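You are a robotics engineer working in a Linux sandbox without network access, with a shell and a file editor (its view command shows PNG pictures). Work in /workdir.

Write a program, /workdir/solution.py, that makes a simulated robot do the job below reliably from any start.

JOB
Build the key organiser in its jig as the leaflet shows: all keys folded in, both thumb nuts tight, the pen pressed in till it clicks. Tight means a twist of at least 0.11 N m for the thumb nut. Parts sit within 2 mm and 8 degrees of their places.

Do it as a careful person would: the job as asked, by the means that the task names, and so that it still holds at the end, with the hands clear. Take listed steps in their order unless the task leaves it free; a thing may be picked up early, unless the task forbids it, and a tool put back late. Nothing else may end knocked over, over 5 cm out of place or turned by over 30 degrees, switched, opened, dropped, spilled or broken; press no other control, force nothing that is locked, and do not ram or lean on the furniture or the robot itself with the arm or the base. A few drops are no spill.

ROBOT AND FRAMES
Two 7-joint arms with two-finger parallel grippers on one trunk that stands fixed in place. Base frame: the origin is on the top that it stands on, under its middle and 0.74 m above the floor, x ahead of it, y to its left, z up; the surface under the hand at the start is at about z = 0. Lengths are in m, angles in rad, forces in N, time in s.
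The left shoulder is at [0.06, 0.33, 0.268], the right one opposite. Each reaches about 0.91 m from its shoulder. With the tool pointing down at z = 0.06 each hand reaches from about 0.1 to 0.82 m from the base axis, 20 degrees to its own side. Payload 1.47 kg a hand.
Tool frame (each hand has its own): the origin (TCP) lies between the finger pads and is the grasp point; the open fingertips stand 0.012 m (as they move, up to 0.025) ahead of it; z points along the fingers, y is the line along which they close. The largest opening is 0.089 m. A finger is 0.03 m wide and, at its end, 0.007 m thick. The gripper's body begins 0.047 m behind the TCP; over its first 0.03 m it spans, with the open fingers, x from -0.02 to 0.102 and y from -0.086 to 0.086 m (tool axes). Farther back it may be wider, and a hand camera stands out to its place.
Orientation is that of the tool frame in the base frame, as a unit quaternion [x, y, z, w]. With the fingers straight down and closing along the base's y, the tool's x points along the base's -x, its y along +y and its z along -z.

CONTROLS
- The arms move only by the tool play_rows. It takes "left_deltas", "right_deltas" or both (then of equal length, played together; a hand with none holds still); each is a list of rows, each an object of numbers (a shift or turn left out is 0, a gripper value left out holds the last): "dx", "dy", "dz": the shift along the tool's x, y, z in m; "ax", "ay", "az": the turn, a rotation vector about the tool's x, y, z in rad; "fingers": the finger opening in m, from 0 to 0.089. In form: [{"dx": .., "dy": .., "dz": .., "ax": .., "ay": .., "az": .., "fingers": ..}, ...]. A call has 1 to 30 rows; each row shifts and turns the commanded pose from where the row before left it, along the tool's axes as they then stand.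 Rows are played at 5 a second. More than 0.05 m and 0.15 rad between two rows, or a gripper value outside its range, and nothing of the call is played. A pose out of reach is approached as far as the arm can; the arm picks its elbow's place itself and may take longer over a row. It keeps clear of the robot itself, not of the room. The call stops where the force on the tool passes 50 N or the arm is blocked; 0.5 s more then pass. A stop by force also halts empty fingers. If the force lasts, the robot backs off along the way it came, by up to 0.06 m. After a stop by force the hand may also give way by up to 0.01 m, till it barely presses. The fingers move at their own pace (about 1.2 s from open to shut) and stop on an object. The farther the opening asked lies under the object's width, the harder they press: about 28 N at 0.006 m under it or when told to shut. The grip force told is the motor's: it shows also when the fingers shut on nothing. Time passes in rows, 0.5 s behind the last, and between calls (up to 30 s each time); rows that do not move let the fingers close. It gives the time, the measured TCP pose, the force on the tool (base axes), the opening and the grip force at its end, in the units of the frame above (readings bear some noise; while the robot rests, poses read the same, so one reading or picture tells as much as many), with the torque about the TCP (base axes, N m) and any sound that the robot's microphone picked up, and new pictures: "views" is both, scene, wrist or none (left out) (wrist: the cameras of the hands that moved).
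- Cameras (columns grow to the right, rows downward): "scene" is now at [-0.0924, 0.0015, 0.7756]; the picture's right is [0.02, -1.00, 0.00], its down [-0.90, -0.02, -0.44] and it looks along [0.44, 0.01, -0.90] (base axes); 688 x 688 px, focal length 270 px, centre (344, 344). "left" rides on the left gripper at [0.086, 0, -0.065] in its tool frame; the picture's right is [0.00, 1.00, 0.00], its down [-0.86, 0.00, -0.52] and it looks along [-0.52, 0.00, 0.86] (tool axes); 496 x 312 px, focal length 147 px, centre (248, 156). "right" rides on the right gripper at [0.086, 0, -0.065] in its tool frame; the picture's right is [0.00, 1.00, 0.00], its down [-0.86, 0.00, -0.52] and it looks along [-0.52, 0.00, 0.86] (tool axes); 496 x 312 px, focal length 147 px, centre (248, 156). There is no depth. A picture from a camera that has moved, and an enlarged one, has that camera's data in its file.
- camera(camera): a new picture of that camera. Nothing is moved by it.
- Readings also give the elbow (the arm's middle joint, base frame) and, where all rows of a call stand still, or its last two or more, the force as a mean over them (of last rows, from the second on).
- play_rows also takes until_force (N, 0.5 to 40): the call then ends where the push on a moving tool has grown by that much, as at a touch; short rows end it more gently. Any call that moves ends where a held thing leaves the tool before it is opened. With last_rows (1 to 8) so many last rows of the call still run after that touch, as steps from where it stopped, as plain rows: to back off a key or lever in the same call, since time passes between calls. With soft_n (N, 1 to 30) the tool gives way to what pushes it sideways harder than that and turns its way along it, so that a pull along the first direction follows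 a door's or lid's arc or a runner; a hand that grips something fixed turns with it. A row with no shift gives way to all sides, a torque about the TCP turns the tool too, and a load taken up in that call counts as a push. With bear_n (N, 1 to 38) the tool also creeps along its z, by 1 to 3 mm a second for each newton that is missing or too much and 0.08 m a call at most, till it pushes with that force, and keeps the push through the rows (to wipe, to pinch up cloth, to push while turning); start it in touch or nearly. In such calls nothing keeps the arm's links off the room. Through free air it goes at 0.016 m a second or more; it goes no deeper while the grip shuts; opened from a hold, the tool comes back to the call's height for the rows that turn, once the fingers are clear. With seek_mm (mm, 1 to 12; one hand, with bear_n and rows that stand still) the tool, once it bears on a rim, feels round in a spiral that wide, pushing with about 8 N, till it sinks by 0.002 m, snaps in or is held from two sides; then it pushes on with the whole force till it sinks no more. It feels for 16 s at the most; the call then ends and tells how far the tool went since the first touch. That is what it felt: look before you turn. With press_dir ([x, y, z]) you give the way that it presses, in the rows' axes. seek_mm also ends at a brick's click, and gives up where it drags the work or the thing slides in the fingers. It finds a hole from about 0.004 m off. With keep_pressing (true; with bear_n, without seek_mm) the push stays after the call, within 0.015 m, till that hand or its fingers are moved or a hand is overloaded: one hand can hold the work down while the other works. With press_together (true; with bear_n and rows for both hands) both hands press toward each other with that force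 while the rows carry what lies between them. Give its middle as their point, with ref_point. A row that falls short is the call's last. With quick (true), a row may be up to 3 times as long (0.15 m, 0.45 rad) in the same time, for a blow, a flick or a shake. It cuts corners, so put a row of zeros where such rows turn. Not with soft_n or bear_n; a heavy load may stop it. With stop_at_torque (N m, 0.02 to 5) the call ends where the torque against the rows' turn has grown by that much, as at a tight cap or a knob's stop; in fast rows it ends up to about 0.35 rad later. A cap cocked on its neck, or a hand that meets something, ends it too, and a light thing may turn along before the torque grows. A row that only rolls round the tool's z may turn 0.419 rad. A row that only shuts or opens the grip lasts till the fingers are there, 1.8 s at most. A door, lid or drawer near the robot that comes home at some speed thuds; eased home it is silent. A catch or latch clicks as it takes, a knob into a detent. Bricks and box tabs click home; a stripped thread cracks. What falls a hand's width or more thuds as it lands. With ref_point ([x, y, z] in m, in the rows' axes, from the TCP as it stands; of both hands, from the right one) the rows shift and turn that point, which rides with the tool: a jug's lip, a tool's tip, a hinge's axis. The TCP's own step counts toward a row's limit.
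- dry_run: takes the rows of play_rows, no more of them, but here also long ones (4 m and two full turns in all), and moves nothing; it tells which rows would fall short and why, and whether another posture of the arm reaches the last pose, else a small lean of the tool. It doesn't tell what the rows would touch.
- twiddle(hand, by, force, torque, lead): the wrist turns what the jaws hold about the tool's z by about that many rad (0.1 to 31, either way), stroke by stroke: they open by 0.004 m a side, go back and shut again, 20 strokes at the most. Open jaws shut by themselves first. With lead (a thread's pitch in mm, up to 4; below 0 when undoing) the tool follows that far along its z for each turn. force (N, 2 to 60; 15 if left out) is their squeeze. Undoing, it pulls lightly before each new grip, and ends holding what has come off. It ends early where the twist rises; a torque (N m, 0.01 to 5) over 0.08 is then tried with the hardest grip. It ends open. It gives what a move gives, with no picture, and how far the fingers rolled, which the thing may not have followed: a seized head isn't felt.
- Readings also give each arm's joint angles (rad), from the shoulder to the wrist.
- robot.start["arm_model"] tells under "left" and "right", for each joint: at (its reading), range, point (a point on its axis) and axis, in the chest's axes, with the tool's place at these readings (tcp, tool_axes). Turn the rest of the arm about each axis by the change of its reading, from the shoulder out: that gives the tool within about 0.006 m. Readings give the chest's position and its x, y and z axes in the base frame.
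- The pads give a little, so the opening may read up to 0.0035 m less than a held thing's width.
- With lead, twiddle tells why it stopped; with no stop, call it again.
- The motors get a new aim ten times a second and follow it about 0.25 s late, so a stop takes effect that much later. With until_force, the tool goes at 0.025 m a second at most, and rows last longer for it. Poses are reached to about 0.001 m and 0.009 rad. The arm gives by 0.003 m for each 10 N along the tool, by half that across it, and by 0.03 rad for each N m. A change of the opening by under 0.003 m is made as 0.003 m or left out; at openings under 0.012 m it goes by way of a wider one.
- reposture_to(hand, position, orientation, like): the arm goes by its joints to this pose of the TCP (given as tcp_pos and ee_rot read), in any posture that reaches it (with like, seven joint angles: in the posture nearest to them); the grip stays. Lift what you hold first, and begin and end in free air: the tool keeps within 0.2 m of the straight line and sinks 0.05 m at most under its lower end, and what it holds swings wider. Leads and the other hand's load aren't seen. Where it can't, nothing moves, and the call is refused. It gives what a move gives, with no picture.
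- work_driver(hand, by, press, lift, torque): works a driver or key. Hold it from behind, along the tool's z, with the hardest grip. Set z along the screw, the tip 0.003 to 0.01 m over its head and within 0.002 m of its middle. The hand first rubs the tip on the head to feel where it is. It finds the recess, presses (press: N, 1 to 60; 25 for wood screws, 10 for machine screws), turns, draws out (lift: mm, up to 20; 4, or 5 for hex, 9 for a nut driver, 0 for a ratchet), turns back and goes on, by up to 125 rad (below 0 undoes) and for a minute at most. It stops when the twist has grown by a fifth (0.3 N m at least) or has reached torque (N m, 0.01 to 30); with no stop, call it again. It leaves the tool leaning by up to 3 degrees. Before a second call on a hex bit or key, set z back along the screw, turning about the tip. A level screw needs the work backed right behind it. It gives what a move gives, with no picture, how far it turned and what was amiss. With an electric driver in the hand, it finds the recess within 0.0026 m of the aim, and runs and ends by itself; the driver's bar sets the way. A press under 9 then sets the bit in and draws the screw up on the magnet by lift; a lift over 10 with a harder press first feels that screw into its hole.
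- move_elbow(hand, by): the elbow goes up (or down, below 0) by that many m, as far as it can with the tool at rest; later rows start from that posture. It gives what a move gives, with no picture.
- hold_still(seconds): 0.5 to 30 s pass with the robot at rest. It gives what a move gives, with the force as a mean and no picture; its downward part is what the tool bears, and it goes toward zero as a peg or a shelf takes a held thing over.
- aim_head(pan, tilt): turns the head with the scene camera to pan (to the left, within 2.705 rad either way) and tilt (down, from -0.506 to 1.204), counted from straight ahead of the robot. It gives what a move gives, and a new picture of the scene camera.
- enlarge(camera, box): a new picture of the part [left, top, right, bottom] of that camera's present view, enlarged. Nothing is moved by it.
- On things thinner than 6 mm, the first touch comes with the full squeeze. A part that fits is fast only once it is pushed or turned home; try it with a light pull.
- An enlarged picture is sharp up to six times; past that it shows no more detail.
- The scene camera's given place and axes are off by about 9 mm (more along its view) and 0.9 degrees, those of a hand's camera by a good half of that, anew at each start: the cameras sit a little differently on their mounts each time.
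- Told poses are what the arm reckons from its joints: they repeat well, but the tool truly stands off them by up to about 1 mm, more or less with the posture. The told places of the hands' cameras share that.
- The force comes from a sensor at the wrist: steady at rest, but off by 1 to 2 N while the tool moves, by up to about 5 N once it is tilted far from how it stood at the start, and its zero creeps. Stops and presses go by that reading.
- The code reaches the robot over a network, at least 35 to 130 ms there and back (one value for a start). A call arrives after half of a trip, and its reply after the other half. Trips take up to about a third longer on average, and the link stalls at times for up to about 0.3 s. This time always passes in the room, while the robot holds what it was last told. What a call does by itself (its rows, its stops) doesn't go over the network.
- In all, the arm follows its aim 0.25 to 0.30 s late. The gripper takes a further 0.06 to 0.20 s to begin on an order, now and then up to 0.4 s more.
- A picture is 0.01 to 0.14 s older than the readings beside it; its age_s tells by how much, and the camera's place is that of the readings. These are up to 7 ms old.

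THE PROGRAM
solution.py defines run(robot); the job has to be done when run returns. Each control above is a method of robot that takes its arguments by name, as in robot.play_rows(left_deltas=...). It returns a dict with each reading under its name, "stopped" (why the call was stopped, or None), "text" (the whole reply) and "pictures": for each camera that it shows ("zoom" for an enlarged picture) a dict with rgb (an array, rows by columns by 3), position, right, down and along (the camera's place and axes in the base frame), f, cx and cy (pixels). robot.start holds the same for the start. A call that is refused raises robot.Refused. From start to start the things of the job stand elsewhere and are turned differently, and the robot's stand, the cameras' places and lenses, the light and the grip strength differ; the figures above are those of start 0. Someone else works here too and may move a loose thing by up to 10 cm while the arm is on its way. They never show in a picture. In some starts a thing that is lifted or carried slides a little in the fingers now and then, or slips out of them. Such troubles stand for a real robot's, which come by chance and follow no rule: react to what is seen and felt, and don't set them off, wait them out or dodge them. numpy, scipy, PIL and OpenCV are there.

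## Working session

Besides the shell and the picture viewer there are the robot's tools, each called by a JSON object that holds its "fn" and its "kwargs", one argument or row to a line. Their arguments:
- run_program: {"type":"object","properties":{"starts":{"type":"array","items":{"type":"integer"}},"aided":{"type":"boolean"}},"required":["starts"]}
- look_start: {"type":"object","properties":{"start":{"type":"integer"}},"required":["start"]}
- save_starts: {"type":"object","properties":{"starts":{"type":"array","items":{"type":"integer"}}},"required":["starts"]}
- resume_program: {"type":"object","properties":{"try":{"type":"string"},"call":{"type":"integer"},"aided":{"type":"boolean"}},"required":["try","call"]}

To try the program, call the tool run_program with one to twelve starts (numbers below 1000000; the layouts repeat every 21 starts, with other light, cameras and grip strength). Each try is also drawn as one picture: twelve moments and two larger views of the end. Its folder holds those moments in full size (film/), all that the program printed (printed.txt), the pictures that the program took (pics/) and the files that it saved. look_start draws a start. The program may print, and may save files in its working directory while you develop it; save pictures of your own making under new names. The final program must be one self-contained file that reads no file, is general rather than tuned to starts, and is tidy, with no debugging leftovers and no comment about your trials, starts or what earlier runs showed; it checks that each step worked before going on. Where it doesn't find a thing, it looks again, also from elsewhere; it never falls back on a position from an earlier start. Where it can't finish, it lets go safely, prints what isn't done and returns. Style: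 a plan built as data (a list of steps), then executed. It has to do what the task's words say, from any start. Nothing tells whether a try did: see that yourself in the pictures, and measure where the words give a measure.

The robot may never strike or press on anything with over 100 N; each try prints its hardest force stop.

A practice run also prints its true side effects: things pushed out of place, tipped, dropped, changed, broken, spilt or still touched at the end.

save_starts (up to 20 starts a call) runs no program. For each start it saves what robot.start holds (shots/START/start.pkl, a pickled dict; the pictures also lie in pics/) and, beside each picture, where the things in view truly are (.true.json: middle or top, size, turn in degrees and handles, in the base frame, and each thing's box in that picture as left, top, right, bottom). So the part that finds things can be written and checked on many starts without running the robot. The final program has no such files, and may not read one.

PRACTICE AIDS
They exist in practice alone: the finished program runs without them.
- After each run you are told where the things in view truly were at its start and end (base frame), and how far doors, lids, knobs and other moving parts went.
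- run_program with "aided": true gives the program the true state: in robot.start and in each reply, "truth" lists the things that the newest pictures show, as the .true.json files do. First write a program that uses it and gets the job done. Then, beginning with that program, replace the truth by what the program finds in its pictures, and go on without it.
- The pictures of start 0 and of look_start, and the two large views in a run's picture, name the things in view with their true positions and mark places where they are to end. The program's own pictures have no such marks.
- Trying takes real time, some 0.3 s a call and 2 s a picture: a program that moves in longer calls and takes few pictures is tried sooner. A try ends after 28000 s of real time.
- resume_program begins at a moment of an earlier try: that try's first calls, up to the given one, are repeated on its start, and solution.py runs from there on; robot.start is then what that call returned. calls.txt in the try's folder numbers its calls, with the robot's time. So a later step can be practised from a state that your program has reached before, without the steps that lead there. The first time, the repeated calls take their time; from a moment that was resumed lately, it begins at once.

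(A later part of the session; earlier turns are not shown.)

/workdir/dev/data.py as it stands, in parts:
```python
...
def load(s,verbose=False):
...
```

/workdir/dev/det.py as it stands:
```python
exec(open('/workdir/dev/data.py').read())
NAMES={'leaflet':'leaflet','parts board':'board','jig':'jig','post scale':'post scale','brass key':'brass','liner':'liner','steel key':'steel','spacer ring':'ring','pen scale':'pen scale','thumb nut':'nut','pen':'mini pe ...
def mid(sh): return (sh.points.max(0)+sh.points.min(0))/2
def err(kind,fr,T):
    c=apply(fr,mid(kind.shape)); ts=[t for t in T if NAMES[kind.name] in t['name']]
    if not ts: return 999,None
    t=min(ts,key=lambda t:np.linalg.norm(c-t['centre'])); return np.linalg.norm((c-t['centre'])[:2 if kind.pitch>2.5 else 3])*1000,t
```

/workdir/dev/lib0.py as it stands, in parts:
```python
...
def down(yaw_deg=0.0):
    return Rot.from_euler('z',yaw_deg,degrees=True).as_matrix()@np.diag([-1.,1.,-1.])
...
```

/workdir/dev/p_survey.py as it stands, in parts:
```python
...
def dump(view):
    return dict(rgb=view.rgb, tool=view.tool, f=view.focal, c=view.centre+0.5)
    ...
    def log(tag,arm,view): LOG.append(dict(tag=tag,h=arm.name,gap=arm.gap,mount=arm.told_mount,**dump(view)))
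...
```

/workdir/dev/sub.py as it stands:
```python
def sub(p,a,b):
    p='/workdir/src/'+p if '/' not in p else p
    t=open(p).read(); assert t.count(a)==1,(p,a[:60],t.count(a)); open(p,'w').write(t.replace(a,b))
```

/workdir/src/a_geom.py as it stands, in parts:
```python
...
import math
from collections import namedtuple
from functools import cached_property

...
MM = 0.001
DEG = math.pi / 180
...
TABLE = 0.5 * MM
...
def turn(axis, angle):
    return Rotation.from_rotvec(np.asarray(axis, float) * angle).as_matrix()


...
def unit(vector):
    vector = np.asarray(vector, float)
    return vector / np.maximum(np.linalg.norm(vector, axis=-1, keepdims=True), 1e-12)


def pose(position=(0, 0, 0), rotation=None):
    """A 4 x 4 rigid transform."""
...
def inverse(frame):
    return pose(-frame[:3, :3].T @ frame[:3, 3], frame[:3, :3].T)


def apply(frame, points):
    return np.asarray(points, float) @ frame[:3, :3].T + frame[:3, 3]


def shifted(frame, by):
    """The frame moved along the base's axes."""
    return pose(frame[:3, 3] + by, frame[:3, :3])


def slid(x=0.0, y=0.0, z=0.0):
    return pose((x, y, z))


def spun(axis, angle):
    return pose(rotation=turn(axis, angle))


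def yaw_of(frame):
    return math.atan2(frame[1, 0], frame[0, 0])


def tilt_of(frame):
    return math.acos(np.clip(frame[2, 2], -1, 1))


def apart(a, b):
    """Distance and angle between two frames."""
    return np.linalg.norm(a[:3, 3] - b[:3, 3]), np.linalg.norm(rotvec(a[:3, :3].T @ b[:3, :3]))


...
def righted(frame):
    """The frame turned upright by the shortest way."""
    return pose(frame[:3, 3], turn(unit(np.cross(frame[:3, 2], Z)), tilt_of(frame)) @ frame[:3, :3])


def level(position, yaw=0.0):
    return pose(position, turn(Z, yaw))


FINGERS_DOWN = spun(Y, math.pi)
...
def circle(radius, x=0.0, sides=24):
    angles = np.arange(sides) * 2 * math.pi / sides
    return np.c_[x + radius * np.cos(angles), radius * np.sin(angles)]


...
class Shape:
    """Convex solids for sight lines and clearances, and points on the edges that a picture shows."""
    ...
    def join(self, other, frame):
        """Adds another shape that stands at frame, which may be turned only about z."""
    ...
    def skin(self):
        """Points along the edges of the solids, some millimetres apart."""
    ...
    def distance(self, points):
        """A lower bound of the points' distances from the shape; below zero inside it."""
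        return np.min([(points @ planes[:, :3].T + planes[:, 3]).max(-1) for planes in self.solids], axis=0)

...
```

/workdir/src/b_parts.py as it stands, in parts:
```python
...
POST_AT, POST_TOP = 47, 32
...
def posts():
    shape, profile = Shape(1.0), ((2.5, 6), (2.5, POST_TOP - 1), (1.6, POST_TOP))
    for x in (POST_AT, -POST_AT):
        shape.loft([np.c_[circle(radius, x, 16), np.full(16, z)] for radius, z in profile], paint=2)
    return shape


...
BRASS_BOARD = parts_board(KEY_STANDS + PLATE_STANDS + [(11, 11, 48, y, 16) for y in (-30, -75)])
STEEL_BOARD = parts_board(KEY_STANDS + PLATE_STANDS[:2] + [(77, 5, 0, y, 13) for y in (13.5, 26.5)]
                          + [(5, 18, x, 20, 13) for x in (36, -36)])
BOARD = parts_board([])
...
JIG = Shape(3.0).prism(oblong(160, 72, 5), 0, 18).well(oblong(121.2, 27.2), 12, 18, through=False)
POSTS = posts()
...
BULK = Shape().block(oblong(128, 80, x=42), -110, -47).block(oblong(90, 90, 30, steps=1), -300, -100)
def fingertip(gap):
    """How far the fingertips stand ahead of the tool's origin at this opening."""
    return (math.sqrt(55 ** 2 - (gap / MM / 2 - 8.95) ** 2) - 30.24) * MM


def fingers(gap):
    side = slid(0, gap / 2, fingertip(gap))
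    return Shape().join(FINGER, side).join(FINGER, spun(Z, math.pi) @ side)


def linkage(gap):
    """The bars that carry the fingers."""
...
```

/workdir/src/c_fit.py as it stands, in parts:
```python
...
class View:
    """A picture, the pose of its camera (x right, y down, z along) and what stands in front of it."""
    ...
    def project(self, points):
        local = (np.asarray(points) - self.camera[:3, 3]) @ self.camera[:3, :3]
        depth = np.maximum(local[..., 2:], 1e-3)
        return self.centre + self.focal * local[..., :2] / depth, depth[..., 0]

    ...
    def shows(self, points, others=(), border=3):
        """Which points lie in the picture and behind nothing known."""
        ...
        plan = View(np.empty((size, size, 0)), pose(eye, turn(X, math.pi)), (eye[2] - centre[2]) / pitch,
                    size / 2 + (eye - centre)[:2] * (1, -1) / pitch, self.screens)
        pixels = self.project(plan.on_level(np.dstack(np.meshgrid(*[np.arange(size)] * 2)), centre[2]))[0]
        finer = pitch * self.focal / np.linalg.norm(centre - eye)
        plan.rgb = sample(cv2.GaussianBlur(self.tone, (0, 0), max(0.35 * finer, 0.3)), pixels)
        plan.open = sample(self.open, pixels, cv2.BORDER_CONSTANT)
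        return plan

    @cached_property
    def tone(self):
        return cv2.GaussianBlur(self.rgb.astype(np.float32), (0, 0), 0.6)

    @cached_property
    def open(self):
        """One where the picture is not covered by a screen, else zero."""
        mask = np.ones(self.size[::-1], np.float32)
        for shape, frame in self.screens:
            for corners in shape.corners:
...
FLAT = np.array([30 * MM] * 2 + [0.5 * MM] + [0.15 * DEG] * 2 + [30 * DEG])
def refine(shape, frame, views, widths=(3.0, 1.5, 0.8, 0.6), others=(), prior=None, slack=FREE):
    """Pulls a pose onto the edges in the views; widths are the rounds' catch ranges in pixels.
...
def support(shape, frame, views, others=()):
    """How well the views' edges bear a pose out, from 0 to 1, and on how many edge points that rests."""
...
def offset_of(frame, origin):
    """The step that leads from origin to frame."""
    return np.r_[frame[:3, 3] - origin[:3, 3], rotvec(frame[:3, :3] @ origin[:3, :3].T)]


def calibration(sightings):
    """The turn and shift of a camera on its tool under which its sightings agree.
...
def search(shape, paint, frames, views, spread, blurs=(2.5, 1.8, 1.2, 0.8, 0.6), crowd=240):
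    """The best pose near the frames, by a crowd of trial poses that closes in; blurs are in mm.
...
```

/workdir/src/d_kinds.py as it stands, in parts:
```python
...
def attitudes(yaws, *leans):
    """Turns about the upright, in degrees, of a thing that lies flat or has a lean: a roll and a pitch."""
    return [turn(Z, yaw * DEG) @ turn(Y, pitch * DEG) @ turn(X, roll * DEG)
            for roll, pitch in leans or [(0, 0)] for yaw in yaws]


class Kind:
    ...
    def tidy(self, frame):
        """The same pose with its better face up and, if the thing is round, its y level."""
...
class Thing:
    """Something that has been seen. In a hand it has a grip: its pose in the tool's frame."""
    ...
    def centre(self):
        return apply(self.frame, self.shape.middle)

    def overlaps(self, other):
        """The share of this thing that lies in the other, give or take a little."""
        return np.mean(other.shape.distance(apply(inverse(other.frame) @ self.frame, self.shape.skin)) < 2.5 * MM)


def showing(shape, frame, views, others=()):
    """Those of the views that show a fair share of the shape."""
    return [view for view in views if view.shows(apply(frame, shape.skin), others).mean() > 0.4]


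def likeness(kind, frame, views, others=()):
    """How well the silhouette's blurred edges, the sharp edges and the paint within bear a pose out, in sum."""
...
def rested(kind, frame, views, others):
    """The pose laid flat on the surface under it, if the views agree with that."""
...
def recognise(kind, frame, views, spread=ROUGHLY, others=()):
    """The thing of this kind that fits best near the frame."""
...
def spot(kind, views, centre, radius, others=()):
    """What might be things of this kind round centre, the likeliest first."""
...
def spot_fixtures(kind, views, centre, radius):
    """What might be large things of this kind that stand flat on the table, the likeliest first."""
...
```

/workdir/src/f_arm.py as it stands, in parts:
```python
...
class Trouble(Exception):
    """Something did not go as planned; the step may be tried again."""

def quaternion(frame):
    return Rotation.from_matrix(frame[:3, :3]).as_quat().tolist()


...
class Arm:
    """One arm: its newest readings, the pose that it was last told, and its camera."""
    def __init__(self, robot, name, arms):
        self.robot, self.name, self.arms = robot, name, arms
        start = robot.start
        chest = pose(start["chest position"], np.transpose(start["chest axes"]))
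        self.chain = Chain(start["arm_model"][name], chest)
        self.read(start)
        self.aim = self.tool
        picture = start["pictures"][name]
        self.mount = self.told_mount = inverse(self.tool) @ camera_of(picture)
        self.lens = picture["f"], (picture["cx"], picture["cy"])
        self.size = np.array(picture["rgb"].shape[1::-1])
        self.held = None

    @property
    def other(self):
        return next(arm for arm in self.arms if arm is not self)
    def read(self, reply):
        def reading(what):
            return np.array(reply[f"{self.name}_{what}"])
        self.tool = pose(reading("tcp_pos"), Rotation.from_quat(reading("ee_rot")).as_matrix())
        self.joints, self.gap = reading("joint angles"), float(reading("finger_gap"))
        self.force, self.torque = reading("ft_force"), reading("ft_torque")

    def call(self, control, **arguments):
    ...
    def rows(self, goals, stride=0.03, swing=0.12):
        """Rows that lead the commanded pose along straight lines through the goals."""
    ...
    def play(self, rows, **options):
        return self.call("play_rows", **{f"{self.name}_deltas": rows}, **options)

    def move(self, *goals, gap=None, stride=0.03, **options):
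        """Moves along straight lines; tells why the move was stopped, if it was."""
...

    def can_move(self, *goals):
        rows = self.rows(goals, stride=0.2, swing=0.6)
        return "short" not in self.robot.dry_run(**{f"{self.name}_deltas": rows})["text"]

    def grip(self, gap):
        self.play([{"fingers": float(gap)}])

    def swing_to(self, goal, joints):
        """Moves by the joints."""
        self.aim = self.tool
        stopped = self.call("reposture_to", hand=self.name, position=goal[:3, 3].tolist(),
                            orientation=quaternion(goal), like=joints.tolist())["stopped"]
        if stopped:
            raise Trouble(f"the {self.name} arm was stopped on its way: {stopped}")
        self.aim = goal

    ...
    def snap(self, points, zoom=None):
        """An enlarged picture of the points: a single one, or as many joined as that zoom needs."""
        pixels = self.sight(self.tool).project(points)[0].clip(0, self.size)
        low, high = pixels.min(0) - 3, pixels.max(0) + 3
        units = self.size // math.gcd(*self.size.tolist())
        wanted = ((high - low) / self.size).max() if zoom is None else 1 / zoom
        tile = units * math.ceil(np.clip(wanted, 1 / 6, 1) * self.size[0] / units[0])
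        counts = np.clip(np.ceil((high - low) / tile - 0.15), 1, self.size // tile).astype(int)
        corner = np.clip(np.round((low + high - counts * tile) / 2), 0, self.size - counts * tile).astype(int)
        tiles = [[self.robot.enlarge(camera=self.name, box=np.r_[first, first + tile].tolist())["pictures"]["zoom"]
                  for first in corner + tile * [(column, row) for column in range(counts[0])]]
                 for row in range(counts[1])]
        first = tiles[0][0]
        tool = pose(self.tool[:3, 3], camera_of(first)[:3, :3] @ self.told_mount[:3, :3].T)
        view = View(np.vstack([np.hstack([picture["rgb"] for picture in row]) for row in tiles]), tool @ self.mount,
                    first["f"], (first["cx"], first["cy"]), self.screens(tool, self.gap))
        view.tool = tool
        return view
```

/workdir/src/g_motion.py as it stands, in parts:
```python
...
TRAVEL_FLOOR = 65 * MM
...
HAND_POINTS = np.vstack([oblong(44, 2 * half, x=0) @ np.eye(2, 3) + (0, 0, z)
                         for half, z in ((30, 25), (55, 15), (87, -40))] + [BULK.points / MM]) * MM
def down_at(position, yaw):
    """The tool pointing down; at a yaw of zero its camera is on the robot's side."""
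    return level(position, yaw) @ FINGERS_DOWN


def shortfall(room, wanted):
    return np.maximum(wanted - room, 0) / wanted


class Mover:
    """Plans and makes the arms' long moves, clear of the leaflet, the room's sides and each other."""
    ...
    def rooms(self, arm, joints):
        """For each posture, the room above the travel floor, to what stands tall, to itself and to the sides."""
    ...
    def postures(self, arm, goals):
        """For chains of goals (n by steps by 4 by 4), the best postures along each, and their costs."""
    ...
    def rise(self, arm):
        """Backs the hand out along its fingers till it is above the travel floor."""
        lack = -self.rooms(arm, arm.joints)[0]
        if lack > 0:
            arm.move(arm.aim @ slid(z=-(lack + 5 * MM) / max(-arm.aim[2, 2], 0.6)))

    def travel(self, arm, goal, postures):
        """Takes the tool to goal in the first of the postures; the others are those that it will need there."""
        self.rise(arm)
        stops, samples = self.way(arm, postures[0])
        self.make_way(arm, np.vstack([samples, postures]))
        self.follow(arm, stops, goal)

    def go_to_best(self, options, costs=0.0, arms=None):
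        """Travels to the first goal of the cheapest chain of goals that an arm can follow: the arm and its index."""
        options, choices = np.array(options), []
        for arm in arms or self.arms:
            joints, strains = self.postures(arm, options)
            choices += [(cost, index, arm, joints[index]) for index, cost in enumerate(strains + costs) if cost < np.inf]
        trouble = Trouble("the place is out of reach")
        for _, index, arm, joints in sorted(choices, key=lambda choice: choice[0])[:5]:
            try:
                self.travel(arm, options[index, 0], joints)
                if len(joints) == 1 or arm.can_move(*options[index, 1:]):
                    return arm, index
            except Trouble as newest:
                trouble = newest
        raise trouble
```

```bash
cd /workdir; python3 - <<'E'
exec(open('/workdir/dev/sub.py').read())
sub('c_fit.py','''    @cached_property
    def tone(self):''','''    def seen_from(self, frame):
        """The same picture with its places given in the frame's own axes."""
        back = inverse(frame)
        view = View(self.rgb, back @ self.camera, self.focal, self.centre + 0.5,
                    [(shape, back @ each) for shape, each in self.screens])
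        view.layers = self.layers
        return view

    @cached_property
    def tone(self):''')
sub('f_arm.py','''def quaternion(frame):''','''class Dropped(Exception):
    """A part has left the fingers; its frame is where that was noticed."""

    def __init__(self, thing):
        super().__init__(f"the {thing.kind.name} slipped out of the fingers")
        self.thing = thing


def quaternion(frame):''')
sub('f_arm.py','''            self.aim = self.tool
        return reply
''','''            self.aim = self.tool
        for arm in self.arms:
            if arm.held:
                arm.held.frame = arm.tool @ arm.held.grip
                if arm.gap < 0.3 * arm.held.width:
                    thing, arm.held = arm.held, None
                    raise Dropped(thing)
        return reply
''')
sub('f_arm.py','''    def can_move(self, *goals):''','''    def reach(self, goal, **options):
        """Moves to goal through free air and trims what the arm falls short by: the trim."""
        trim = np.zeros(3)
        for _ in range(3):
            stopped = self.move(shifted(goal, trim), **options)
            miss = goal[:3, 3] - self.tool[:3, 3]
            if stopped or np.linalg.norm(miss) > 4 * MM:
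                raise Trouble(f"the {self.name} hand did not get to its goal: {stopped}")
            if np.linalg.norm(miss[:2]) < 0.45 * MM:
                break
            trim += miss * (1, 1, 0)
        return trim

    def feel(self, goal, force):
        """Moves slowly to goal or till something is touched, and tells if that happened."""
        return bool(self.move(goal, stride=3 * MM, until_force=force))

    def can_move(self, *goals):''')
sub('f_arm.py','''    def swing_to(self, goal, joints):''','''    def let_go(self, gap):
        thing, self.held = self.held, None
        self.grip(gap)
        return thing

    def swing_to(self, goal, joints):''')
sub('f_arm.py','''        view.tool = tool
        return view
''','''        view.tool = tool
        return view

    def remount(self, change, views):
        """Corrects the camera's place on the tool, also in views that it has taken."""
        self.mount = change @ self.mount
        for view in views:
            view.camera = view.tool @ self.mount
''')
sub('g_motion.py','''        options, choices = np.array(options), []
        for arm in arms or self.arms:
            joints, strains = self.postures(arm, options)
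            choices += [(cost, index, arm, joints[index]) for index, cost in enumerate(strains + costs) if cost < np.inf]
''','''        options, choices, arms = np.array(options), [], arms or self.arms
        for arm, extra in zip(arms, np.broadcast_to(costs, (len(arms), len(options)))):
            joints, strains = self.postures(arm, options)
            choices += [(cost, index, arm, joints[index]) for index, cost in enumerate(strains + extra) if cost < np.inf]
''')
sub('g_motion.py','''def shortfall(room, wanted):''','''def hoisted(tool, thing=None):
    """The tool raised, if need be, till the hand and what it holds are above the travel floor."""
    points = HAND_POINTS if thing is None else np.vstack([HAND_POINTS, apply(thing.grip, thing.shape.points)])
    return shifted(tool, Z * max(TRAVEL_FLOOR + 2 * MM - apply(tool, points)[:, 2].min(), 0))


def shortfall(room, wanted):''')
sub('g_motion.py','''        """Backs the hand out along its fingers till it is above the travel floor."""
        lack = -self.rooms(arm, arm.joints)[0]
        if lack > 0:
            arm.move(arm.aim @ slid(z=-(lack + 5 * MM) / max(-arm.aim[2, 2], 0.6)))
''','''        """Takes the hand straight up to the travel floor."""
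        goal = hoisted(arm.aim, arm.held)
        if goal[2, 3] > arm.aim[2, 3] + 4 * MM:
            arm.move(goal)
''')
sub('g_motion.py','''        self.rise(arm)
        stops, samples''','''        self.rise(arm)
        self.rise(arm.other)
        stops, samples''')
E
cat > src/h_scene.py <<'E'


# ---------------------------------------------------------------- what stands where

POSSIBLE, LIKELY, CONFIRMED = 1.35, 1.85, 1.7
FIELD = 0.17
BRASS_SET = (A_POST_SCALE, A_BRASS_KEY, A_LINER, A_RING)
STEEL_SET = (A_STEEL_KEY, A_PEN_SCALE, A_NUT, A_PEN)
BASE_IN_JIG = slid(z=12 * MM)


def span(a, b):
    return np.linalg.norm(np.subtract(a[:2], b[:2]))


def box_round(shape, frame, margin):
    low, high = shape.points.min(0) - margin, shape.points.max(0) + margin
    return apply(frame, list(itertools.product(*zip(low, high))))


class Scene:
    """Finds the fixtures and the parts with the hands' cameras and keeps track of them."""

    def __init__(self, arms, mover, kinds):
        self.arms, self.mover = arms, mover
        self.wanted = Counter(kinds)
        self.jig = self.base = None
        self.boards, self.loose, self.built, self.ghosts = [], [], [], []
        self.homes, self.hints = {}, {}

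    def solids(self, but=None):
        """Everything on the table that is known, as shapes with their frames."""
        things = [self.jig] + self.boards + self.built + [each for each in self.loose if each.merit > 1.6]
        return [(thing.shape, thing.frame) for thing in things if thing is not but]

    def screens(self, but=None):
        """The parts that may hide another one."""
        held = [arm.held for arm in self.arms if arm.held]
        things = self.built + held + [each for each in self.loose if each.merit > LIKELY]
        return [(thing.shape, thing.frame) for thing in things if thing is not but]

    def survey(self):
        """Finds the fixtures, measures both cameras' mounts and takes stock of the parts."""
        self.find_fixtures()
        views = []
        for arm, board in zip(self.arms, self.boards):
            views.append(self.views_of(board.centre, [arm]))
            self.calibrate(arm, board, views[-1])
        liners = [max([thing.merit for thing in spot(A_LINER, pair, board.centre, FIELD)], default=0)
                  for board, pair in zip(self.boards, views)]
        for index, (board, pair) in enumerate(zip(self.boards, views)):
            brass = index == np.argmax(liners)
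            board.shape, kinds = (BRASS_BOARD, BRASS_SET) if brass else (STEEL_BOARD, STEEL_SET)
            self.homes.update(dict.fromkeys(kinds, board))
            self.take_stock(board.centre, kinds, pair)

    def overviews(self, x, y, yaw):
        """A wide picture from high up by either hand, the left one at y and the right one opposite."""
        for arm in sorted(self.arms, key=lambda each: -abs(each.tool[1, 3])):
            side = np.sign(arm.chain.shoulder[1])
            self.mover.go_to_best([[down_at((x, side * y, 0.33), side * yaw)]], arms=[arm])
        return [arm.snap(np.array([(ahead, across, 0) for ahead in (-0.2, 3) for across in (-3, 3)]), 2)
                for arm in self.arms]

    def find_fixtures(self):
        for attempt, station in enumerate(((0.33, 0.2, 0), (0.29, 0.3, 0.3), (0.3, 0.17, -0.3))):
            views = self.overviews(*station)
            if attempt == 0:
                for arm, view in zip(self.arms, views):
                    self.calibrate_roughly(arm, view)
            leaflets = [thing for y in (-0.2, 0.15) for thing in spot_fixtures(A_LEAFLET, views, np.r_[0.55, y, 0], 0.25)]
            self.mover.standing = [thing for thing in sorted(leaflets, key=lambda each: -each.merit)[:1] if thing.merit > 0.55]
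            self.boards, jigs = [], []
            for found, kind, least, most in ((self.boards, A_BOARD, 0.7, 2), (jigs, A_JIG, 0.7, 1)):
                for thing in spot_fixtures(kind, views, np.r_[0.32, -0.05, 0], 0.5):
                    clear = all(span(thing.centre, each.centre) > 0.13 for each in self.boards + self.mover.standing)
                    if clear and thing.merit > least and len(found) < most:
                        found.append(thing)
            if jigs and len(self.boards) == 2 and self.mover.standing:
                break
        if not jigs or len(self.boards) < 2:
            raise Trouble("the jig and the two parts boards were not found")
        self.jig = jigs[0]
        self.boards.sort(key=lambda board: -board.centre[1])
        self.mover.sides = [self.boards[1].centre[1] - 0.34, self.boards[0].centre[1] + 0.34]

    def calibrate_roughly(self, arm, overview):
        """Places the camera by how it sees the fingers."""
        shape = fingers(arm.gap)
        view = arm.snap(apply(arm.tool, shape.edges[:, :3]))
        view.screens, slack = [], np.array([7 * MM] * 3 + [0.3 * DEG] * 3)
        seen = search(shape, black, [view.tool], [view], slack)
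        seen = refine(shape, seen, [view], (4, 3, 2, 1.2, 0.8, 0.6), prior=view.tool, slack=slack)
        arm.remount(inverse(seen) @ view.tool, [view, overview])
        arm.finger_view = view, shape

    def calibrate(self, arm, board, views):
        """Places the camera so that it sees the fingers where they are and the board alike from two sides."""
        board.frame = max([board] + spot_fixtures(A_BOARD, views, board.centre, 0.08), key=lambda each: each.merit
                          + (each is not board)).frame
        close, shape = arm.finger_view
        for _ in range(2):
            sightings = [(close, shape, refine(shape, close.tool, [close], (1.5, 0.8, 0.6)), True)]
            for view in views:
                frame = search(BOARD, grey, [board.frame], [view], np.array([4 * MM] * 3 + [DEG] * 3), (3, 1.8, 1.2), 120)
                frame = refine(BOARD, frame, [view], (1.5, 0.8, 0.6))
                if support(BOARD, frame, [view])[0] > 0.6 and span(frame[:3, 3], board.frame[:3, 3]) < 10 * MM:
                    sightings.append((view, BOARD, frame, False))
            arm.remount(calibration(sightings), views + [close])
        frame = refine(BOARD, board.frame, views, (3, 1.5, 0.8, 0.6), slack=FLAT)
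        board.frame = level(np.r_[frame[:2, 3], TABLE], yaw_of(frame) + math.pi * (frame[0, 1] < 0))

    def views_of(self, centre, arms=None):
        """Pictures of the field round centre from two sides."""
        yaws, views = np.arange(12) * 30 * DEG, []
        goals = [[down_at(np.r_[centre[:2], 0.235] - 0.01 * turn(Z, yaw)[:, 0], yaw)] for yaw in yaws]
        costs = behind = 9.0 * (centre[0] - 0.11 * np.cos(yaws) > 0.5)
        for _ in range(2):
            arm, index = self.mover.go_to_best(goals, costs, arms)
            likeness_of_yaw = np.cos(yaws - yaws[index])
            costs = behind + 9 * (likeness_of_yaw > 0.1) + 0.5 * likeness_of_yaw
            views.append(arm.snap(np.c_[circle(FIELD) + centre[:2], np.zeros(24)], 3))
        return views

    def take_stock(self, centre, kinds, views):
        """Renews what is known of the things of these kinds in the field round centre."""
        kinds = [kind for kind in kinds if self.wanted[kind]]
        kept = [thing for thing in self.loose if thing.kind not in kinds or span(thing.centre, centre) > FIELD]
        built = [(thing.shape, thing.frame) for thing in self.built]
        found = [thing for kind in kinds for thing in spot(kind, views, centre, FIELD, built) if thing.merit > POSSIBLE]
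        self.loose = []
        for thing in sorted(kept + found, key=lambda each: -each.merit - 0.3 * (each in kept)):
            rivals = [each for each in self.loose + self.built
                      if thing.merit < LIKELY or each.shape is thing.shape or each.kind.paint is thing.kind.paint]
            rivals += [each for each in self.ghosts if each.kind is thing.kind and thing.merit < LIKELY]
            if (sum(each.kind is thing.kind for each in self.loose) < self.wanted[thing.kind]
                    and all(thing.overlaps(each) < 0.6 for each in rivals)):
                self.loose.append(thing)

    def places_to_look(self, first):
        """Some places, then the whole table in the order of its distance from the first of them."""
        ys = np.arange(self.mover.sides[0] + 0.2, self.mover.sides[1] - 0.1, 0.2)
        return first + sorted((np.array([x, y, 0]) for x in (0.2, 0.38) for y in ys), key=lambda at: span(at, first[0]))

    def find(self, kind):
        """A loose thing of this kind; where none is known well, the hands look for one."""
        home = self.homes[kind]
        first = [self.hints.pop(kind)] if kind in self.hints else []
        least = LIKELY
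        for place in self.places_to_look(first + [home.centre]):
            things = [thing for thing in self.loose if thing.kind is kind and thing.merit > least]
            if things:
                return max(things, key=lambda thing: min(thing.merit, 2) + 10 * thing.centre[2])
            least = POSSIBLE
            kinds = [each for each in self.homes if self.homes[each] is home] if span(place, home.centre) < 0.12 else [kind]
            try:
                self.take_stock(place, kinds, self.views_of(place))
            except Trouble as trouble:
                print(f"could not look round {place[:2].round(2)}: {trouble}")
        raise Trouble(f"no {kind.name} is to be seen")

    def lose(self, thing):
        """Notes that a thing is no longer where it was, so that it is sought round there."""
        self.loose = [each for each in self.loose if each is not thing]
        self.hints[thing.kind] = thing.centre

    def confirm(self, arm, thing):
        """Renews a loose thing's pose from a close picture."""
        view, others = arm.snap(box_round(thing.shape, thing.frame, 7 * MM), 5), self.screens(thing)
        seen = recognise(thing.kind, thing.frame, [view], 1.5 * NEARLY, others)
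        if seen.merit < CONFIRMED:
            self.ghosts.append(thing)
            self.lose(thing)
            raise Trouble(f"the {thing.kind.name} is not where it was seen")
        pixels, depths = view.project([seen.centre, thing.centre])
        if np.linalg.norm(pixels[0] - pixels[1]) * depths[0] / view.focal < 3 * MM:
            views = [view] + showing(thing.shape, seen.frame, thing.views[-2:])
            sight = unit(seen.centre - view.camera[:3, 3])
            frame = shifted(seen.frame, sight * (sight @ (thing.centre - seen.centre)))
            frame = refine(thing.shape, frame, views, (2, 1.2, 0.8, 0.6), others)
            frame = thing.kind.tidy(rested(thing.kind, frame, views, others))
            if likeness(thing.kind, frame, [view], others) > seen.merit - 0.1:
                seen.frame, seen.views = frame, views
        thing.frame, thing.views, thing.merit = seen.frame, seen.views, seen.merit

    def sight_jig(self, view):
        """Renews the poses of the jig, the posts and all that is built from a close picture, if it shows them."""
        others = self.screens()
        frame = search(JIG, grey, [self.jig.frame], [view], np.array([6 * MM, 6 * MM, MM, 0, 0, 3 * DEG]), (3, 1.8, 1, 0.6))
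        frame = refine(JIG, frame, [view], (3, 2, 1.2, 0.8, 0.6), others, level(np.r_[frame[:2, 3], TABLE], yaw_of(frame)),
                       np.array([30 * MM, 30 * MM, MM, 0.2 * DEG, 0.2 * DEG, 30 * DEG]))
        if support(JIG, frame, [view], others)[0] < 0.4:
            return False
        self.put_jig(frame)
        if self.built:
            slack = np.array([0.6 * MM, 0.6 * MM, 0.2 * MM, 0.1 * DEG, 0.1 * DEG, 0.6 * DEG])
            self.put_base(refine(POSTS, self.base, [view], (4, 2.5, 1.5, 0.8, 0.6), self.screens(self.built[0]), slack=slack))
        return True

    def put_jig(self, frame):
        self.jig.frame = frame
        self.put_base(frame @ BASE_IN_JIG)

    def put_base(self, frame):
        self.base = frame
        for thing in self.built:
            thing.frame = frame @ thing.seat

    def find_jig(self):
        """Looks for a jig that is no longer where it was."""
        for place in self.places_to_look([self.jig.centre]):
            try:
                jigs = spot_fixtures(A_JIG, self.views_of(place), place, FIELD)
            except Trouble:
                continue
            if jigs and jigs[0].merit > 0.8:
                frame = max((jigs[0].frame @ spin for spin in A_JIG.turns), key=lambda each: each[:3, 0] @ self.jig.frame[:3, 0])
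                return self.put_jig(frame)
        raise Trouble("the jig is not to be seen")
E
sed -i 's/^from collections import namedtuple/from collections import Counter, namedtuple/' src/a_geom.py
cat > src/i_holds.py <<'E'


# ---------------------------------------------------------------- ways to hold the parts

Hold = namedtuple("Hold", "tool width opening cost fits")
MOST_LEAN, LAYING_LEAN = 52 * DEG, 38 * DEG


@lru_cache(maxsize=None)
def hand(width, opening):
    """The room that the hand takes while its fingers close from opening to width."""
    shape = Shape()
    for side in (1, -1):
        for half, inner, outer, end, corner in ((16, 0.5, 6.9, 0, 2.1), (8, 6.9, 13.9, -6.4, 4.6)):
            outline = [(sign * x, end + z) for sign in (1, -1) for x, z in ((half - corner, 0), (half, -corner), (half, -45))]
            shape.solid([(x, side * (gap / MM / 2 + y), fingertip(gap) / MM + z)
                         for gap in (width, opening) for y in (inner, outer) for x, z in outline])
    return shape.join(linkage(opening), np.eye(4)).join(BULK, np.eye(4))


def holds(width, at, patch, ways, depths, leans=(0,), slides=(0,), cost=0.0, floor=-7.0, spare=13):
    """Holds on two faces that lie width apart, all in mm and degrees.

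    The faces' patch is so long and high round the point at. Each way turns the tool about that point, a lean turns
    it about the line of closing, a slide shifts it sideways, and the fingertips pass the point by a depth.
    The thing can go to its place in a hold only if the fingers end above the floor, a height in its own frame."""
    tip, result = fingertip(width * MM), []
    face = np.array([(u, 0, v) for u in np.linspace(-0.5, 0.5, 9) for v in (-0.5, 0, 0.5)]) * np.insert(patch, 1, 0) * MM
    corners = np.array([(x, y * (width / 2 + 6.9), tip / MM + z) for x, z in ((14, 0), (16, -2), (-14, 0), (-16, -2))
                        for y in (1, -1)]) * MM
    for depth, lean, slide in itertools.product(depths, leans, slides):
        local = FINGERS_DOWN @ spun(Y, lean * DEG) @ slid(slide * MM, 0, depth * MM - tip)
        x, _, z = apply(inverse(local), face).T
        bite = np.minimum(14.5 * MM - np.abs(x), tip - 1.2 * MM - z).max()
        for way in ways if bite > 0.8 * MM else ():
            tool = pose(np.array(at) * MM, way) @ local
            low = apply(tool, corners)[:, 2].min() / MM
            fits = floor is not None and low >= floor and tool[2, 2] < -math.cos(LAYING_LEAN)
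            price = cost + 1.5 * shortfall(bite, 2.8 * MM) + abs(slide) / 25 + fits * (abs(lean) / 35 + max(-2.2 - low, 0) / 4)
            result.append(Hold(tool, width * MM, (width + spare) * MM, price, fits))
    return result


ACROSS, ALONG, ROUND = attitudes([0, 180]), attitudes([90, 270]), attitudes(range(0, 360, 30))
LEANS, ANY_LEAN, SLIDES = (0, 18, -18, 34, -34), range(-180, 180, 10), (0, 5, -5, 10, -10)


def plate_holds(thickness, depths, **options):
    return [hold for x in (0, 14, -14, 28, -28)
            for hold in holds(26, (x, 0, thickness - 1), (28, 2), ACROSS, depths, LEANS, (0, 10, -10), abs(x) / 60, **options)]


KEY_HOLDS = (holds(22, (0, 0, 1.1), (7, 2.2), ACROSS, (3.1, 2.4, 1.7, 1.1), LEANS, SLIDES)
             + holds(7.8, (28, 0, 1.1), (18, 2.2), ACROSS, (3.1, 2.4, 1.7, 1.1), LEANS, (0, 5, -5), cost=1.2))
HOLDS = {
    A_POST_SCALE: plate_holds(6, (2.7, 2.0), floor=2.0) + [
        hold for x in (POST_AT, -POST_AT) for hold in holds(5, (x, 0, 24), (2, 12), ROUND, (10,), LEANS, cost=1.2, spare=17)],
    A_BRASS_KEY: KEY_HOLDS,
    A_STEEL_KEY: KEY_HOLDS,
    A_LINER: plate_holds(2, (3, 2.3, 1.6, 1.05)),
    A_RING: holds(18, (0, 0, 1.5), (2, 3), ROUND, (3.3, 2.4, 1.5), LEANS, SLIDES),
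    A_PEN_SCALE: plate_holds(8, (7, 5, 3)),
    A_NUT: (holds(19.6, (0, 0, 2), (2, 8), ROUND, (4.5, 3, 1.5))
            + holds(19.6, (0, 0, 2), (2, 8), ACROSS, (4, 2.8, 1.6), ANY_LEAN, (0, 4, -4, 8, -8), floor=None)
            + holds(19.6, (0, 0, 2), (2, 8), ROUND, (3,), LEANS, SLIDES, floor=None)
            + holds(12, (0, 0, 0), (10, 10), attitudes(range(0, 360, 90), (0, 0)) @ turn(Y, 90 * DEG) @ turn(Z, 90 * DEG),
                    (4,), LEANS, cost=2, floor=None)),
    A_PEN: (holds(6, (0, 0, 7), (16, 6), ACROSS, (3.8, 2.8), LEANS, (0, 8, -8), floor=2.5, spare=14)
            + holds(62, (0, 0, 0), (1, 1), ALONG, (5, 3.8, 2.8), ANY_LEAN, SLIDES, floor=None, spare=11)),
}


def clearances(shape, tools, solids):
    """The least room between the shape, at each of these poses, and the solids or the table."""
    tools, middle = np.array(tools), np.mean(tools, axis=0)[:3, 3]
    own = shape.points @ tools[:, :3, :3].transpose(0, 2, 1) + tools[:, None, :3, 3]
    room = own[..., 2].min(1) - TABLE
    for solid, frame in solids:
        points = apply(frame, solid.skin)
        points = points[np.linalg.norm(points - middle, axis=1) < 0.11]
        if len(points):
            local = ((points - tools[:, None, :3, 3]) @ tools[:, :3, :3]).astype(np.float32)
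            room = np.min([room, shape.distance(local).min(1), solid.distance(apply(inverse(frame), own)).min(1)], axis=0)
    return room


def laid(thing, grip):
    """The thing's pose on the table, as near upright as a hand that holds it so can set it down.

    Also how far it is then still to fall because the fingers touch first."""
    frame = np.eye(4)
    pointing = inverse(grip)[:3, 2]
    excess = math.acos(np.clip(-pointing[2], -1, 1)) - LAYING_LEAN
    if excess > 0:
        frame = spun(unit(np.cross(pointing, -Z) + 1e-6 * grip[1, :3]), excess)
    own = apply(frame, thing.shape.points)[:, 2].min()
    tips = apply(frame @ inverse(grip), hand(thing.width, thing.width).points)[:, 2].min()
    return shifted(frame, Z * (TABLE - min(own, tips))), max(own - tips, 0)


def second_holds(thing, grip):
    """The holds in which the other hand can take over a thing that one hand has in this grip."""
    first = [(hand(thing.width, thing.width + 11 * MM), slid(z=1) @ inverse(grip))]
    takes = [hold for hold in HOLDS[thing.kind] if hold.fits and hold.cost < 0.3]
    return [hold for hold in takes if clearances(hand(hold.width, hold.opening), [slid(z=1) @ hold.tool], first)[0] > 4 * MM]


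FIT, PASS, LAY = "fit", "pass", "lay"
Option = namedtuple("Option", "cost use hold tool on_floor")


def options_for(thing, solids):
    """The holds that can be taken on a thing where it lies, the best of each direction, and what to do after each."""
    options = []
    usable = [hold for hold in HOLDS[thing.kind] if (thing.frame @ hold.tool)[2, 2] < -math.cos(MOST_LEAN)]
    for size, group in itertools.groupby(usable, lambda hold: (hold.width, hold.opening)):
        group = list(group)
        tools = thing.frame @ np.array([hold.tool for hold in group])
        low, high = (clearances(hand(*size), slid(z=up) @ tools, solids) for up in (0, 3 * MM))
        for hold, tool, room, side_room in zip(group, tools, low, high):
            if room > -0.5 * MM:
                cost = hold.cost + 2 * shortfall(side_room, 2.4 * MM) + (math.acos(min(-tool[2, 2], 1)) / (50 * DEG)) ** 2
                options.append(Option(cost, FIT if hold.fits else LAY, hold, tool, room < 0.8 * MM))
    best = {}
    for option in sorted(options, key=lambda each: each.cost):
        key = option.use, option.hold.width, tuple(option.hold.tool[:3, :3].round(2).ravel() + 0)
        best.setdefault(key, []).append(option)
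    return sorted((min((planned(thing, option) for option in same[:1 if same[0].use == FIT else 6]), key=lambda each: each.cost)
                   for same in best.values()), key=lambda each: each.cost)


def planned(thing, option):
    """Prices what has to follow a hold in which the thing cannot go to its place."""
    if option.use == FIT:
        return option
    thing.width, grip = option.hold.width, inverse(option.hold.tool)
    if thing.kind is A_PEN and second_holds(thing, grip):
        return option._replace(use=PASS, cost=option.cost + 1.5)
    frame, fall = laid(thing, grip)
    return option._replace(cost=option.cost + 4 + (tilt_of(frame) / (25 * DEG)) ** 2 / (1 + tilt_of(frame)) + fall / (3 * MM))
E
sed -i 's/^from functools import cached_property/from functools import cached_property, lru_cache/' src/a_geom.py
cat > src/j_job.py <<'E'


# ---------------------------------------------------------------- the work

TIGHT, THREAD_LEAD = 0.13, 0.8
ATTEMPTS = 6


class Builder:
    """Fetches the parts and puts them in their places."""

    def __init__(self, robot, plan):
        self.arms = []
        self.arms += [Arm(robot, name, self.arms) for name in ("left", "right")]
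        self.mover = Mover(self.arms)
        self.scene = Scene(self.arms, self.mover, [step.kind for step in plan])

    def do(self, step):
        """Does a step, trying again where something goes amiss, and tells if it is done."""
        for _ in range(ATTEMPTS):
            try:
                arm = next((arm for arm in self.arms if arm.held), None) or self.fetch(step)
                step.method(self, arm, step)
                return True
            except Dropped as dropped:
                print(dropped)
                self.scene.lose(dropped.thing)
            except Trouble as trouble:
                print(trouble)
        return False

    def seats(self, step):
        """The equal poses of a step's part in its place."""
        base = self.scene.jig.frame @ BASE_IN_JIG if self.scene.base is None else self.scene.base
        return [base @ step.seat @ spin for spin in step.kind.turns]

    # ---- getting a part into a hand

    def fetch(self, step):
        """Gets the step's part into a hand in a hold that lets it go to its place: that arm."""
        for _ in range(4):
            arm, use = self.pick(self.scene.find(step.kind), step)
            if use != LAY:
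                return self.hand_over(arm) if use == PASS else arm
            self.lay_down(arm)
        raise Trouble(f"the {step.kind.name} could not be brought into a good hold")

    def pick(self, thing, step):
        arm = chosen = None
        for _ in range(4):
            options = options_for(thing, self.scene.solids(thing))
            if not options:
                self.scene.lose(thing)
                raise Trouble(f"there is no room to take the {thing.kind.name}")
            near = [option for option in options if chosen and option.use == chosen.use and option.cost < chosen.cost + 1
                    and np.less(apart(option.tool, chosen.tool), (20 * MM, 14 * DEG)).all()]
            if near and options[0].cost > near[0].cost - 3:
                self.take(arm, thing, near[0])
                return arm, near[0].use
            arm, chosen = self.go_over(options, step)
            if abs(arm.gap - chosen.hold.opening) > 3 * MM:
                arm.grip(chosen.hold.opening)
            self.scene.confirm(arm, thing)
        raise Trouble(f"the {thing.kind.name} looks different each time")

    def go_over(self, options, step):
        """Brings a hand above the best of the options that it can carry through: the arm and the option."""
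        options = options[:70]
        costs = np.array([[option.cost for option in options]] * 2)
        direct = [index for index, option in enumerate(options) if option.use == FIT]
        seats = self.seats(step)[::1 + len(step.kind.turns) // 5]
        for arm, row in zip(self.arms, costs):
            if direct:
                ends = np.array([[seat @ options[index].hold.tool] for index in direct for seat in seats])
                row[direct] += self.mover.postures(arm, ends)[1].reshape(len(direct), -1).min(1)
        stranded = [options[index]._replace(use=LAY) for index in direct]
        costs = np.c_[costs, np.array([[option.cost + 5 for option in stranded]] * 2)]
        options = options + stranded
        chains = [[hoisted(option.tool @ slid(z=-40 * MM)), option.tool @ slid(z=-14 * MM), option.tool] for option in options]
        arm, index = self.mover.go_to_best(chains, costs)
        return arm, options[index]

    def take(self, arm, thing, option):
        """Closes the hand on a thing and lifts it."""
        hold = option.hold
        trim = arm.reach(option.tool @ slid(z=-14 * MM), gap=hold.opening)
        goal = shifted(option.tool, trim) @ slid(z=option.on_floor * 2.5 * MM)
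        touched = arm.feel(goal, 3)
        short = (inverse(arm.tool) @ option.tool)[2, 3]
        if touched and short > 2.5 * MM:
            arm.move(option.tool @ slid(z=-20 * MM))
            self.scene.lose(thing)
            raise Trouble(f"the fingers met something on their way to the {thing.kind.name}")
        self.close_on(arm, thing, hold)
        self.scene.loose.remove(thing)
        arm.move(shifted(arm.aim, 12 * MM * Z), stride=6 * MM)
        self.mover.rise(arm)

    def close_on(self, arm, thing, hold):
        arm.grip(0)
        if abs(arm.gap - hold.width + 1 * MM) > 4 * MM:
            arm.grip(hold.opening)
            arm.move(arm.aim @ slid(z=-20 * MM))
            self.scene.lose(thing)
            raise Trouble(f"the fingers did not close on the {thing.kind.name} as they should")
        thing.grip, thing.width = inverse(arm.tool) @ thing.frame, hold.width
        thing.grip[1, 3] -= (thing.grip @ hold.tool)[1, 3]
        arm.held = thing

    def sight_held(self, arm, view):
        """Renews the grip of the thing in the hand from a picture."""
        thing, own = arm.held, view.seen_from(view.tool)
        spread = np.array([4 * MM, 0.7 * MM, 3 * MM, 2 * DEG, 8 * DEG, 5 * DEG])
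        slack = np.array([5 * MM, 0.5 * MM, 0.7 * MM, 1.5 * DEG, 5 * DEG, 5 * DEG])
        starts = [thing.grip, search(thing.shape, thing.kind.paint, [thing.grip], [own], spread)]
        grips = [refine(thing.shape, start, [own], (4, 2.5, 1.5, 0.8, 0.6), prior=start, slack=slack) for start in starts]
        merits = [likeness(thing.kind, grip, [own]) for grip in grips]
        if max(merits) < POSSIBLE:
            self.lay_down(arm)
            raise Trouble(f"the {thing.kind.name} does not sit in the fingers as it should")
        thing.grip = grips[int(merits[1] > merits[0] + 0.08)]
        thing.frame = view.tool @ thing.grip

    def lay_down(self, arm):
        """Sets the thing in the hand down on a free spot of the table, as upright as may be."""
        thing = arm.held
        frame, _ = laid(thing, thing.grip)
        reach = np.linalg.norm(thing.shape.points - thing.shape.middle, axis=1).max()
        spots = np.array([(x, y, 10 * MM) for x in np.arange(0.2, 0.42, 0.02) for y in np.arange(-0.5, 0.5, 0.02)])
        solids = self.scene.solids() + [(each.shape, each.frame) for each in self.mover.standing]
        room = np.min([shape.distance(apply(inverse(where), spots)) for shape, where in solids], axis=0) - reach
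        prices = 6 * shortfall(room, 55 * MM) + 3 * np.linalg.norm(spots - (0.33, arm.chain.shoulder[1] / 4, 0), axis=1)
        chains, costs = [], []
        for index in np.argsort(prices)[:12:2]:
            for yaw in np.arange(12) * 30 * DEG:
                place = level(spots[index] * (1, 1, 0), yaw) @ shifted(frame, -apply(frame, thing.shape.middle) * (1, 1, 0))
                tool = place @ inverse(thing.grip)
                chains.append([hoisted(tool, thing), shifted(tool, 8 * MM * Z), tool])
                costs.append(prices[index] + 50 * shortfall(clearances(hand(thing.width, thing.width + 13 * MM),
                                                                       [shifted(tool, 3 * MM * Z)], solids)[0], 2 * MM))
        _, index = self.mover.go_to_best(chains, costs, [arm])
        arm.move(chains[index][1])
        arm.feel(shifted(chains[index][2], -4 * MM * Z), 2.5)
        arm.let_go(thing.width + 13 * MM)
        arm.move(arm.aim @ slid(z=-20 * MM))
        self.mover.rise(arm)
        if tilt_of(thing.frame) < 40 * DEG:
            thing.frame = righted(thing.frame)
        thing.frame = thing.kind.tidy(shifted(thing.frame, Z * (TABLE - apply(thing.frame, thing.shape.points)[:, 2].min())))
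        thing.views = []
        self.scene.loose.append(thing)

    def hand_over(self, giver):
        """Passes the thing to the other hand, which takes it as it must be held: that arm."""
        raise Trouble("no hand-over yet")

    # ---- putting a part in its place

    def present(self, arm, step):
        """Holds the part beside and above its place and sees both in one picture: the tool's pose for that place."""
        thing, scene = arm.held, self.scene
        for _ in range(3):
            chains, costs = [], []
            for seat in self.seats(step):
                goal = seat @ inverse(thing.grip)
                above = hoisted(shifted(goal, (step.entry + 16) * MM * Z), thing)
                hidden, tool = min((self.hindrance(arm, above @ slid(x * MM, y * MM)) + math.hypot(x, y) / 150, (x, y))
                                   for x in (0, -20, -40) for y in (0, 25, -25, 36, -36))
                chains.append([hoisted(above @ slid(*np.array(tool) * MM), thing), shifted(goal, step.entry * MM * Z), goal])
                costs.append(hidden)
            self.mover.go_to_best(chains, costs, [arm])
            view = arm.snap(np.vstack([box_round(JIG, scene.jig.frame, 2 * MM), box_round(thing.shape, thing.frame, 4 * MM)]), 4)
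            self.sight_held(arm, view)
            if scene.sight_jig(view):
                return self.goal_for(arm, step)
            print("the jig is not where it was")
            scene.find_jig()
        raise Trouble("the jig cannot be made out from near")

    def hindrance(self, arm, tool):
        """The share of the posts' tops that the camera would not see from this pose."""
        base = self.scene.jig.frame @ BASE_IN_JIG
        points = apply(base, POSTS.skin[POSTS.skin[:, 2] > 22 * MM][::3])
        return 3 * (1 - arm.sight(tool).shows(points, [(arm.held.shape, tool @ arm.held.grip)], 15).mean())

    def goal_for(self, arm, step):
        thing = arm.held
        seat = min(self.seats(step), key=lambda each: apart(each, thing.frame)[1])
        if thing.kind.round:
            seat = pose(seat[:3, 3], righted(thing.frame)[:3, :3])
        return seat @ inverse(thing.grip)

    def lower(self, arm, step, force=4):
        """Lowers the part into its place till it touches: how far above its seat it then is, in mm."""
        goal = self.present(arm, step)
        arm.move(shifted(goal, (step.entry + 12) * MM * Z))
        trim = arm.reach(shifted(goal, (step.entry + 3) * MM * Z))
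        arm.feel(shifted(goal, trim - 2 * MM * Z), force)
        return (arm.tool[2, 3] - goal[2, 3]) / MM

    def release(self, arm, step):
        """Opens the hand, draws it back and checks in a picture that the part lies in its place."""
        thing = arm.let_go(arm.held.width + 10 * MM)
        arm.move(arm.aim @ slid(z=-12 * MM), hoisted(arm.aim @ slid(z=-45 * MM)))
        self.check(arm, step, thing)

    def check(self, arm, step, thing):
        scene = self.scene
        view = arm.snap(box_round(JIG, scene.jig.frame, 2 * MM), 4)
        seat = min(self.seats(step), key=lambda each: apart(each, thing.frame)[1])
        thing.seat, thing.frame = inverse(scene.base) @ seat, seat
        scene.built.append(thing)
        scene.wanted[thing.kind] -= 1
        scene.sight_jig(view)
        seen = recognise(thing.kind, thing.frame, [view], NEARLY)
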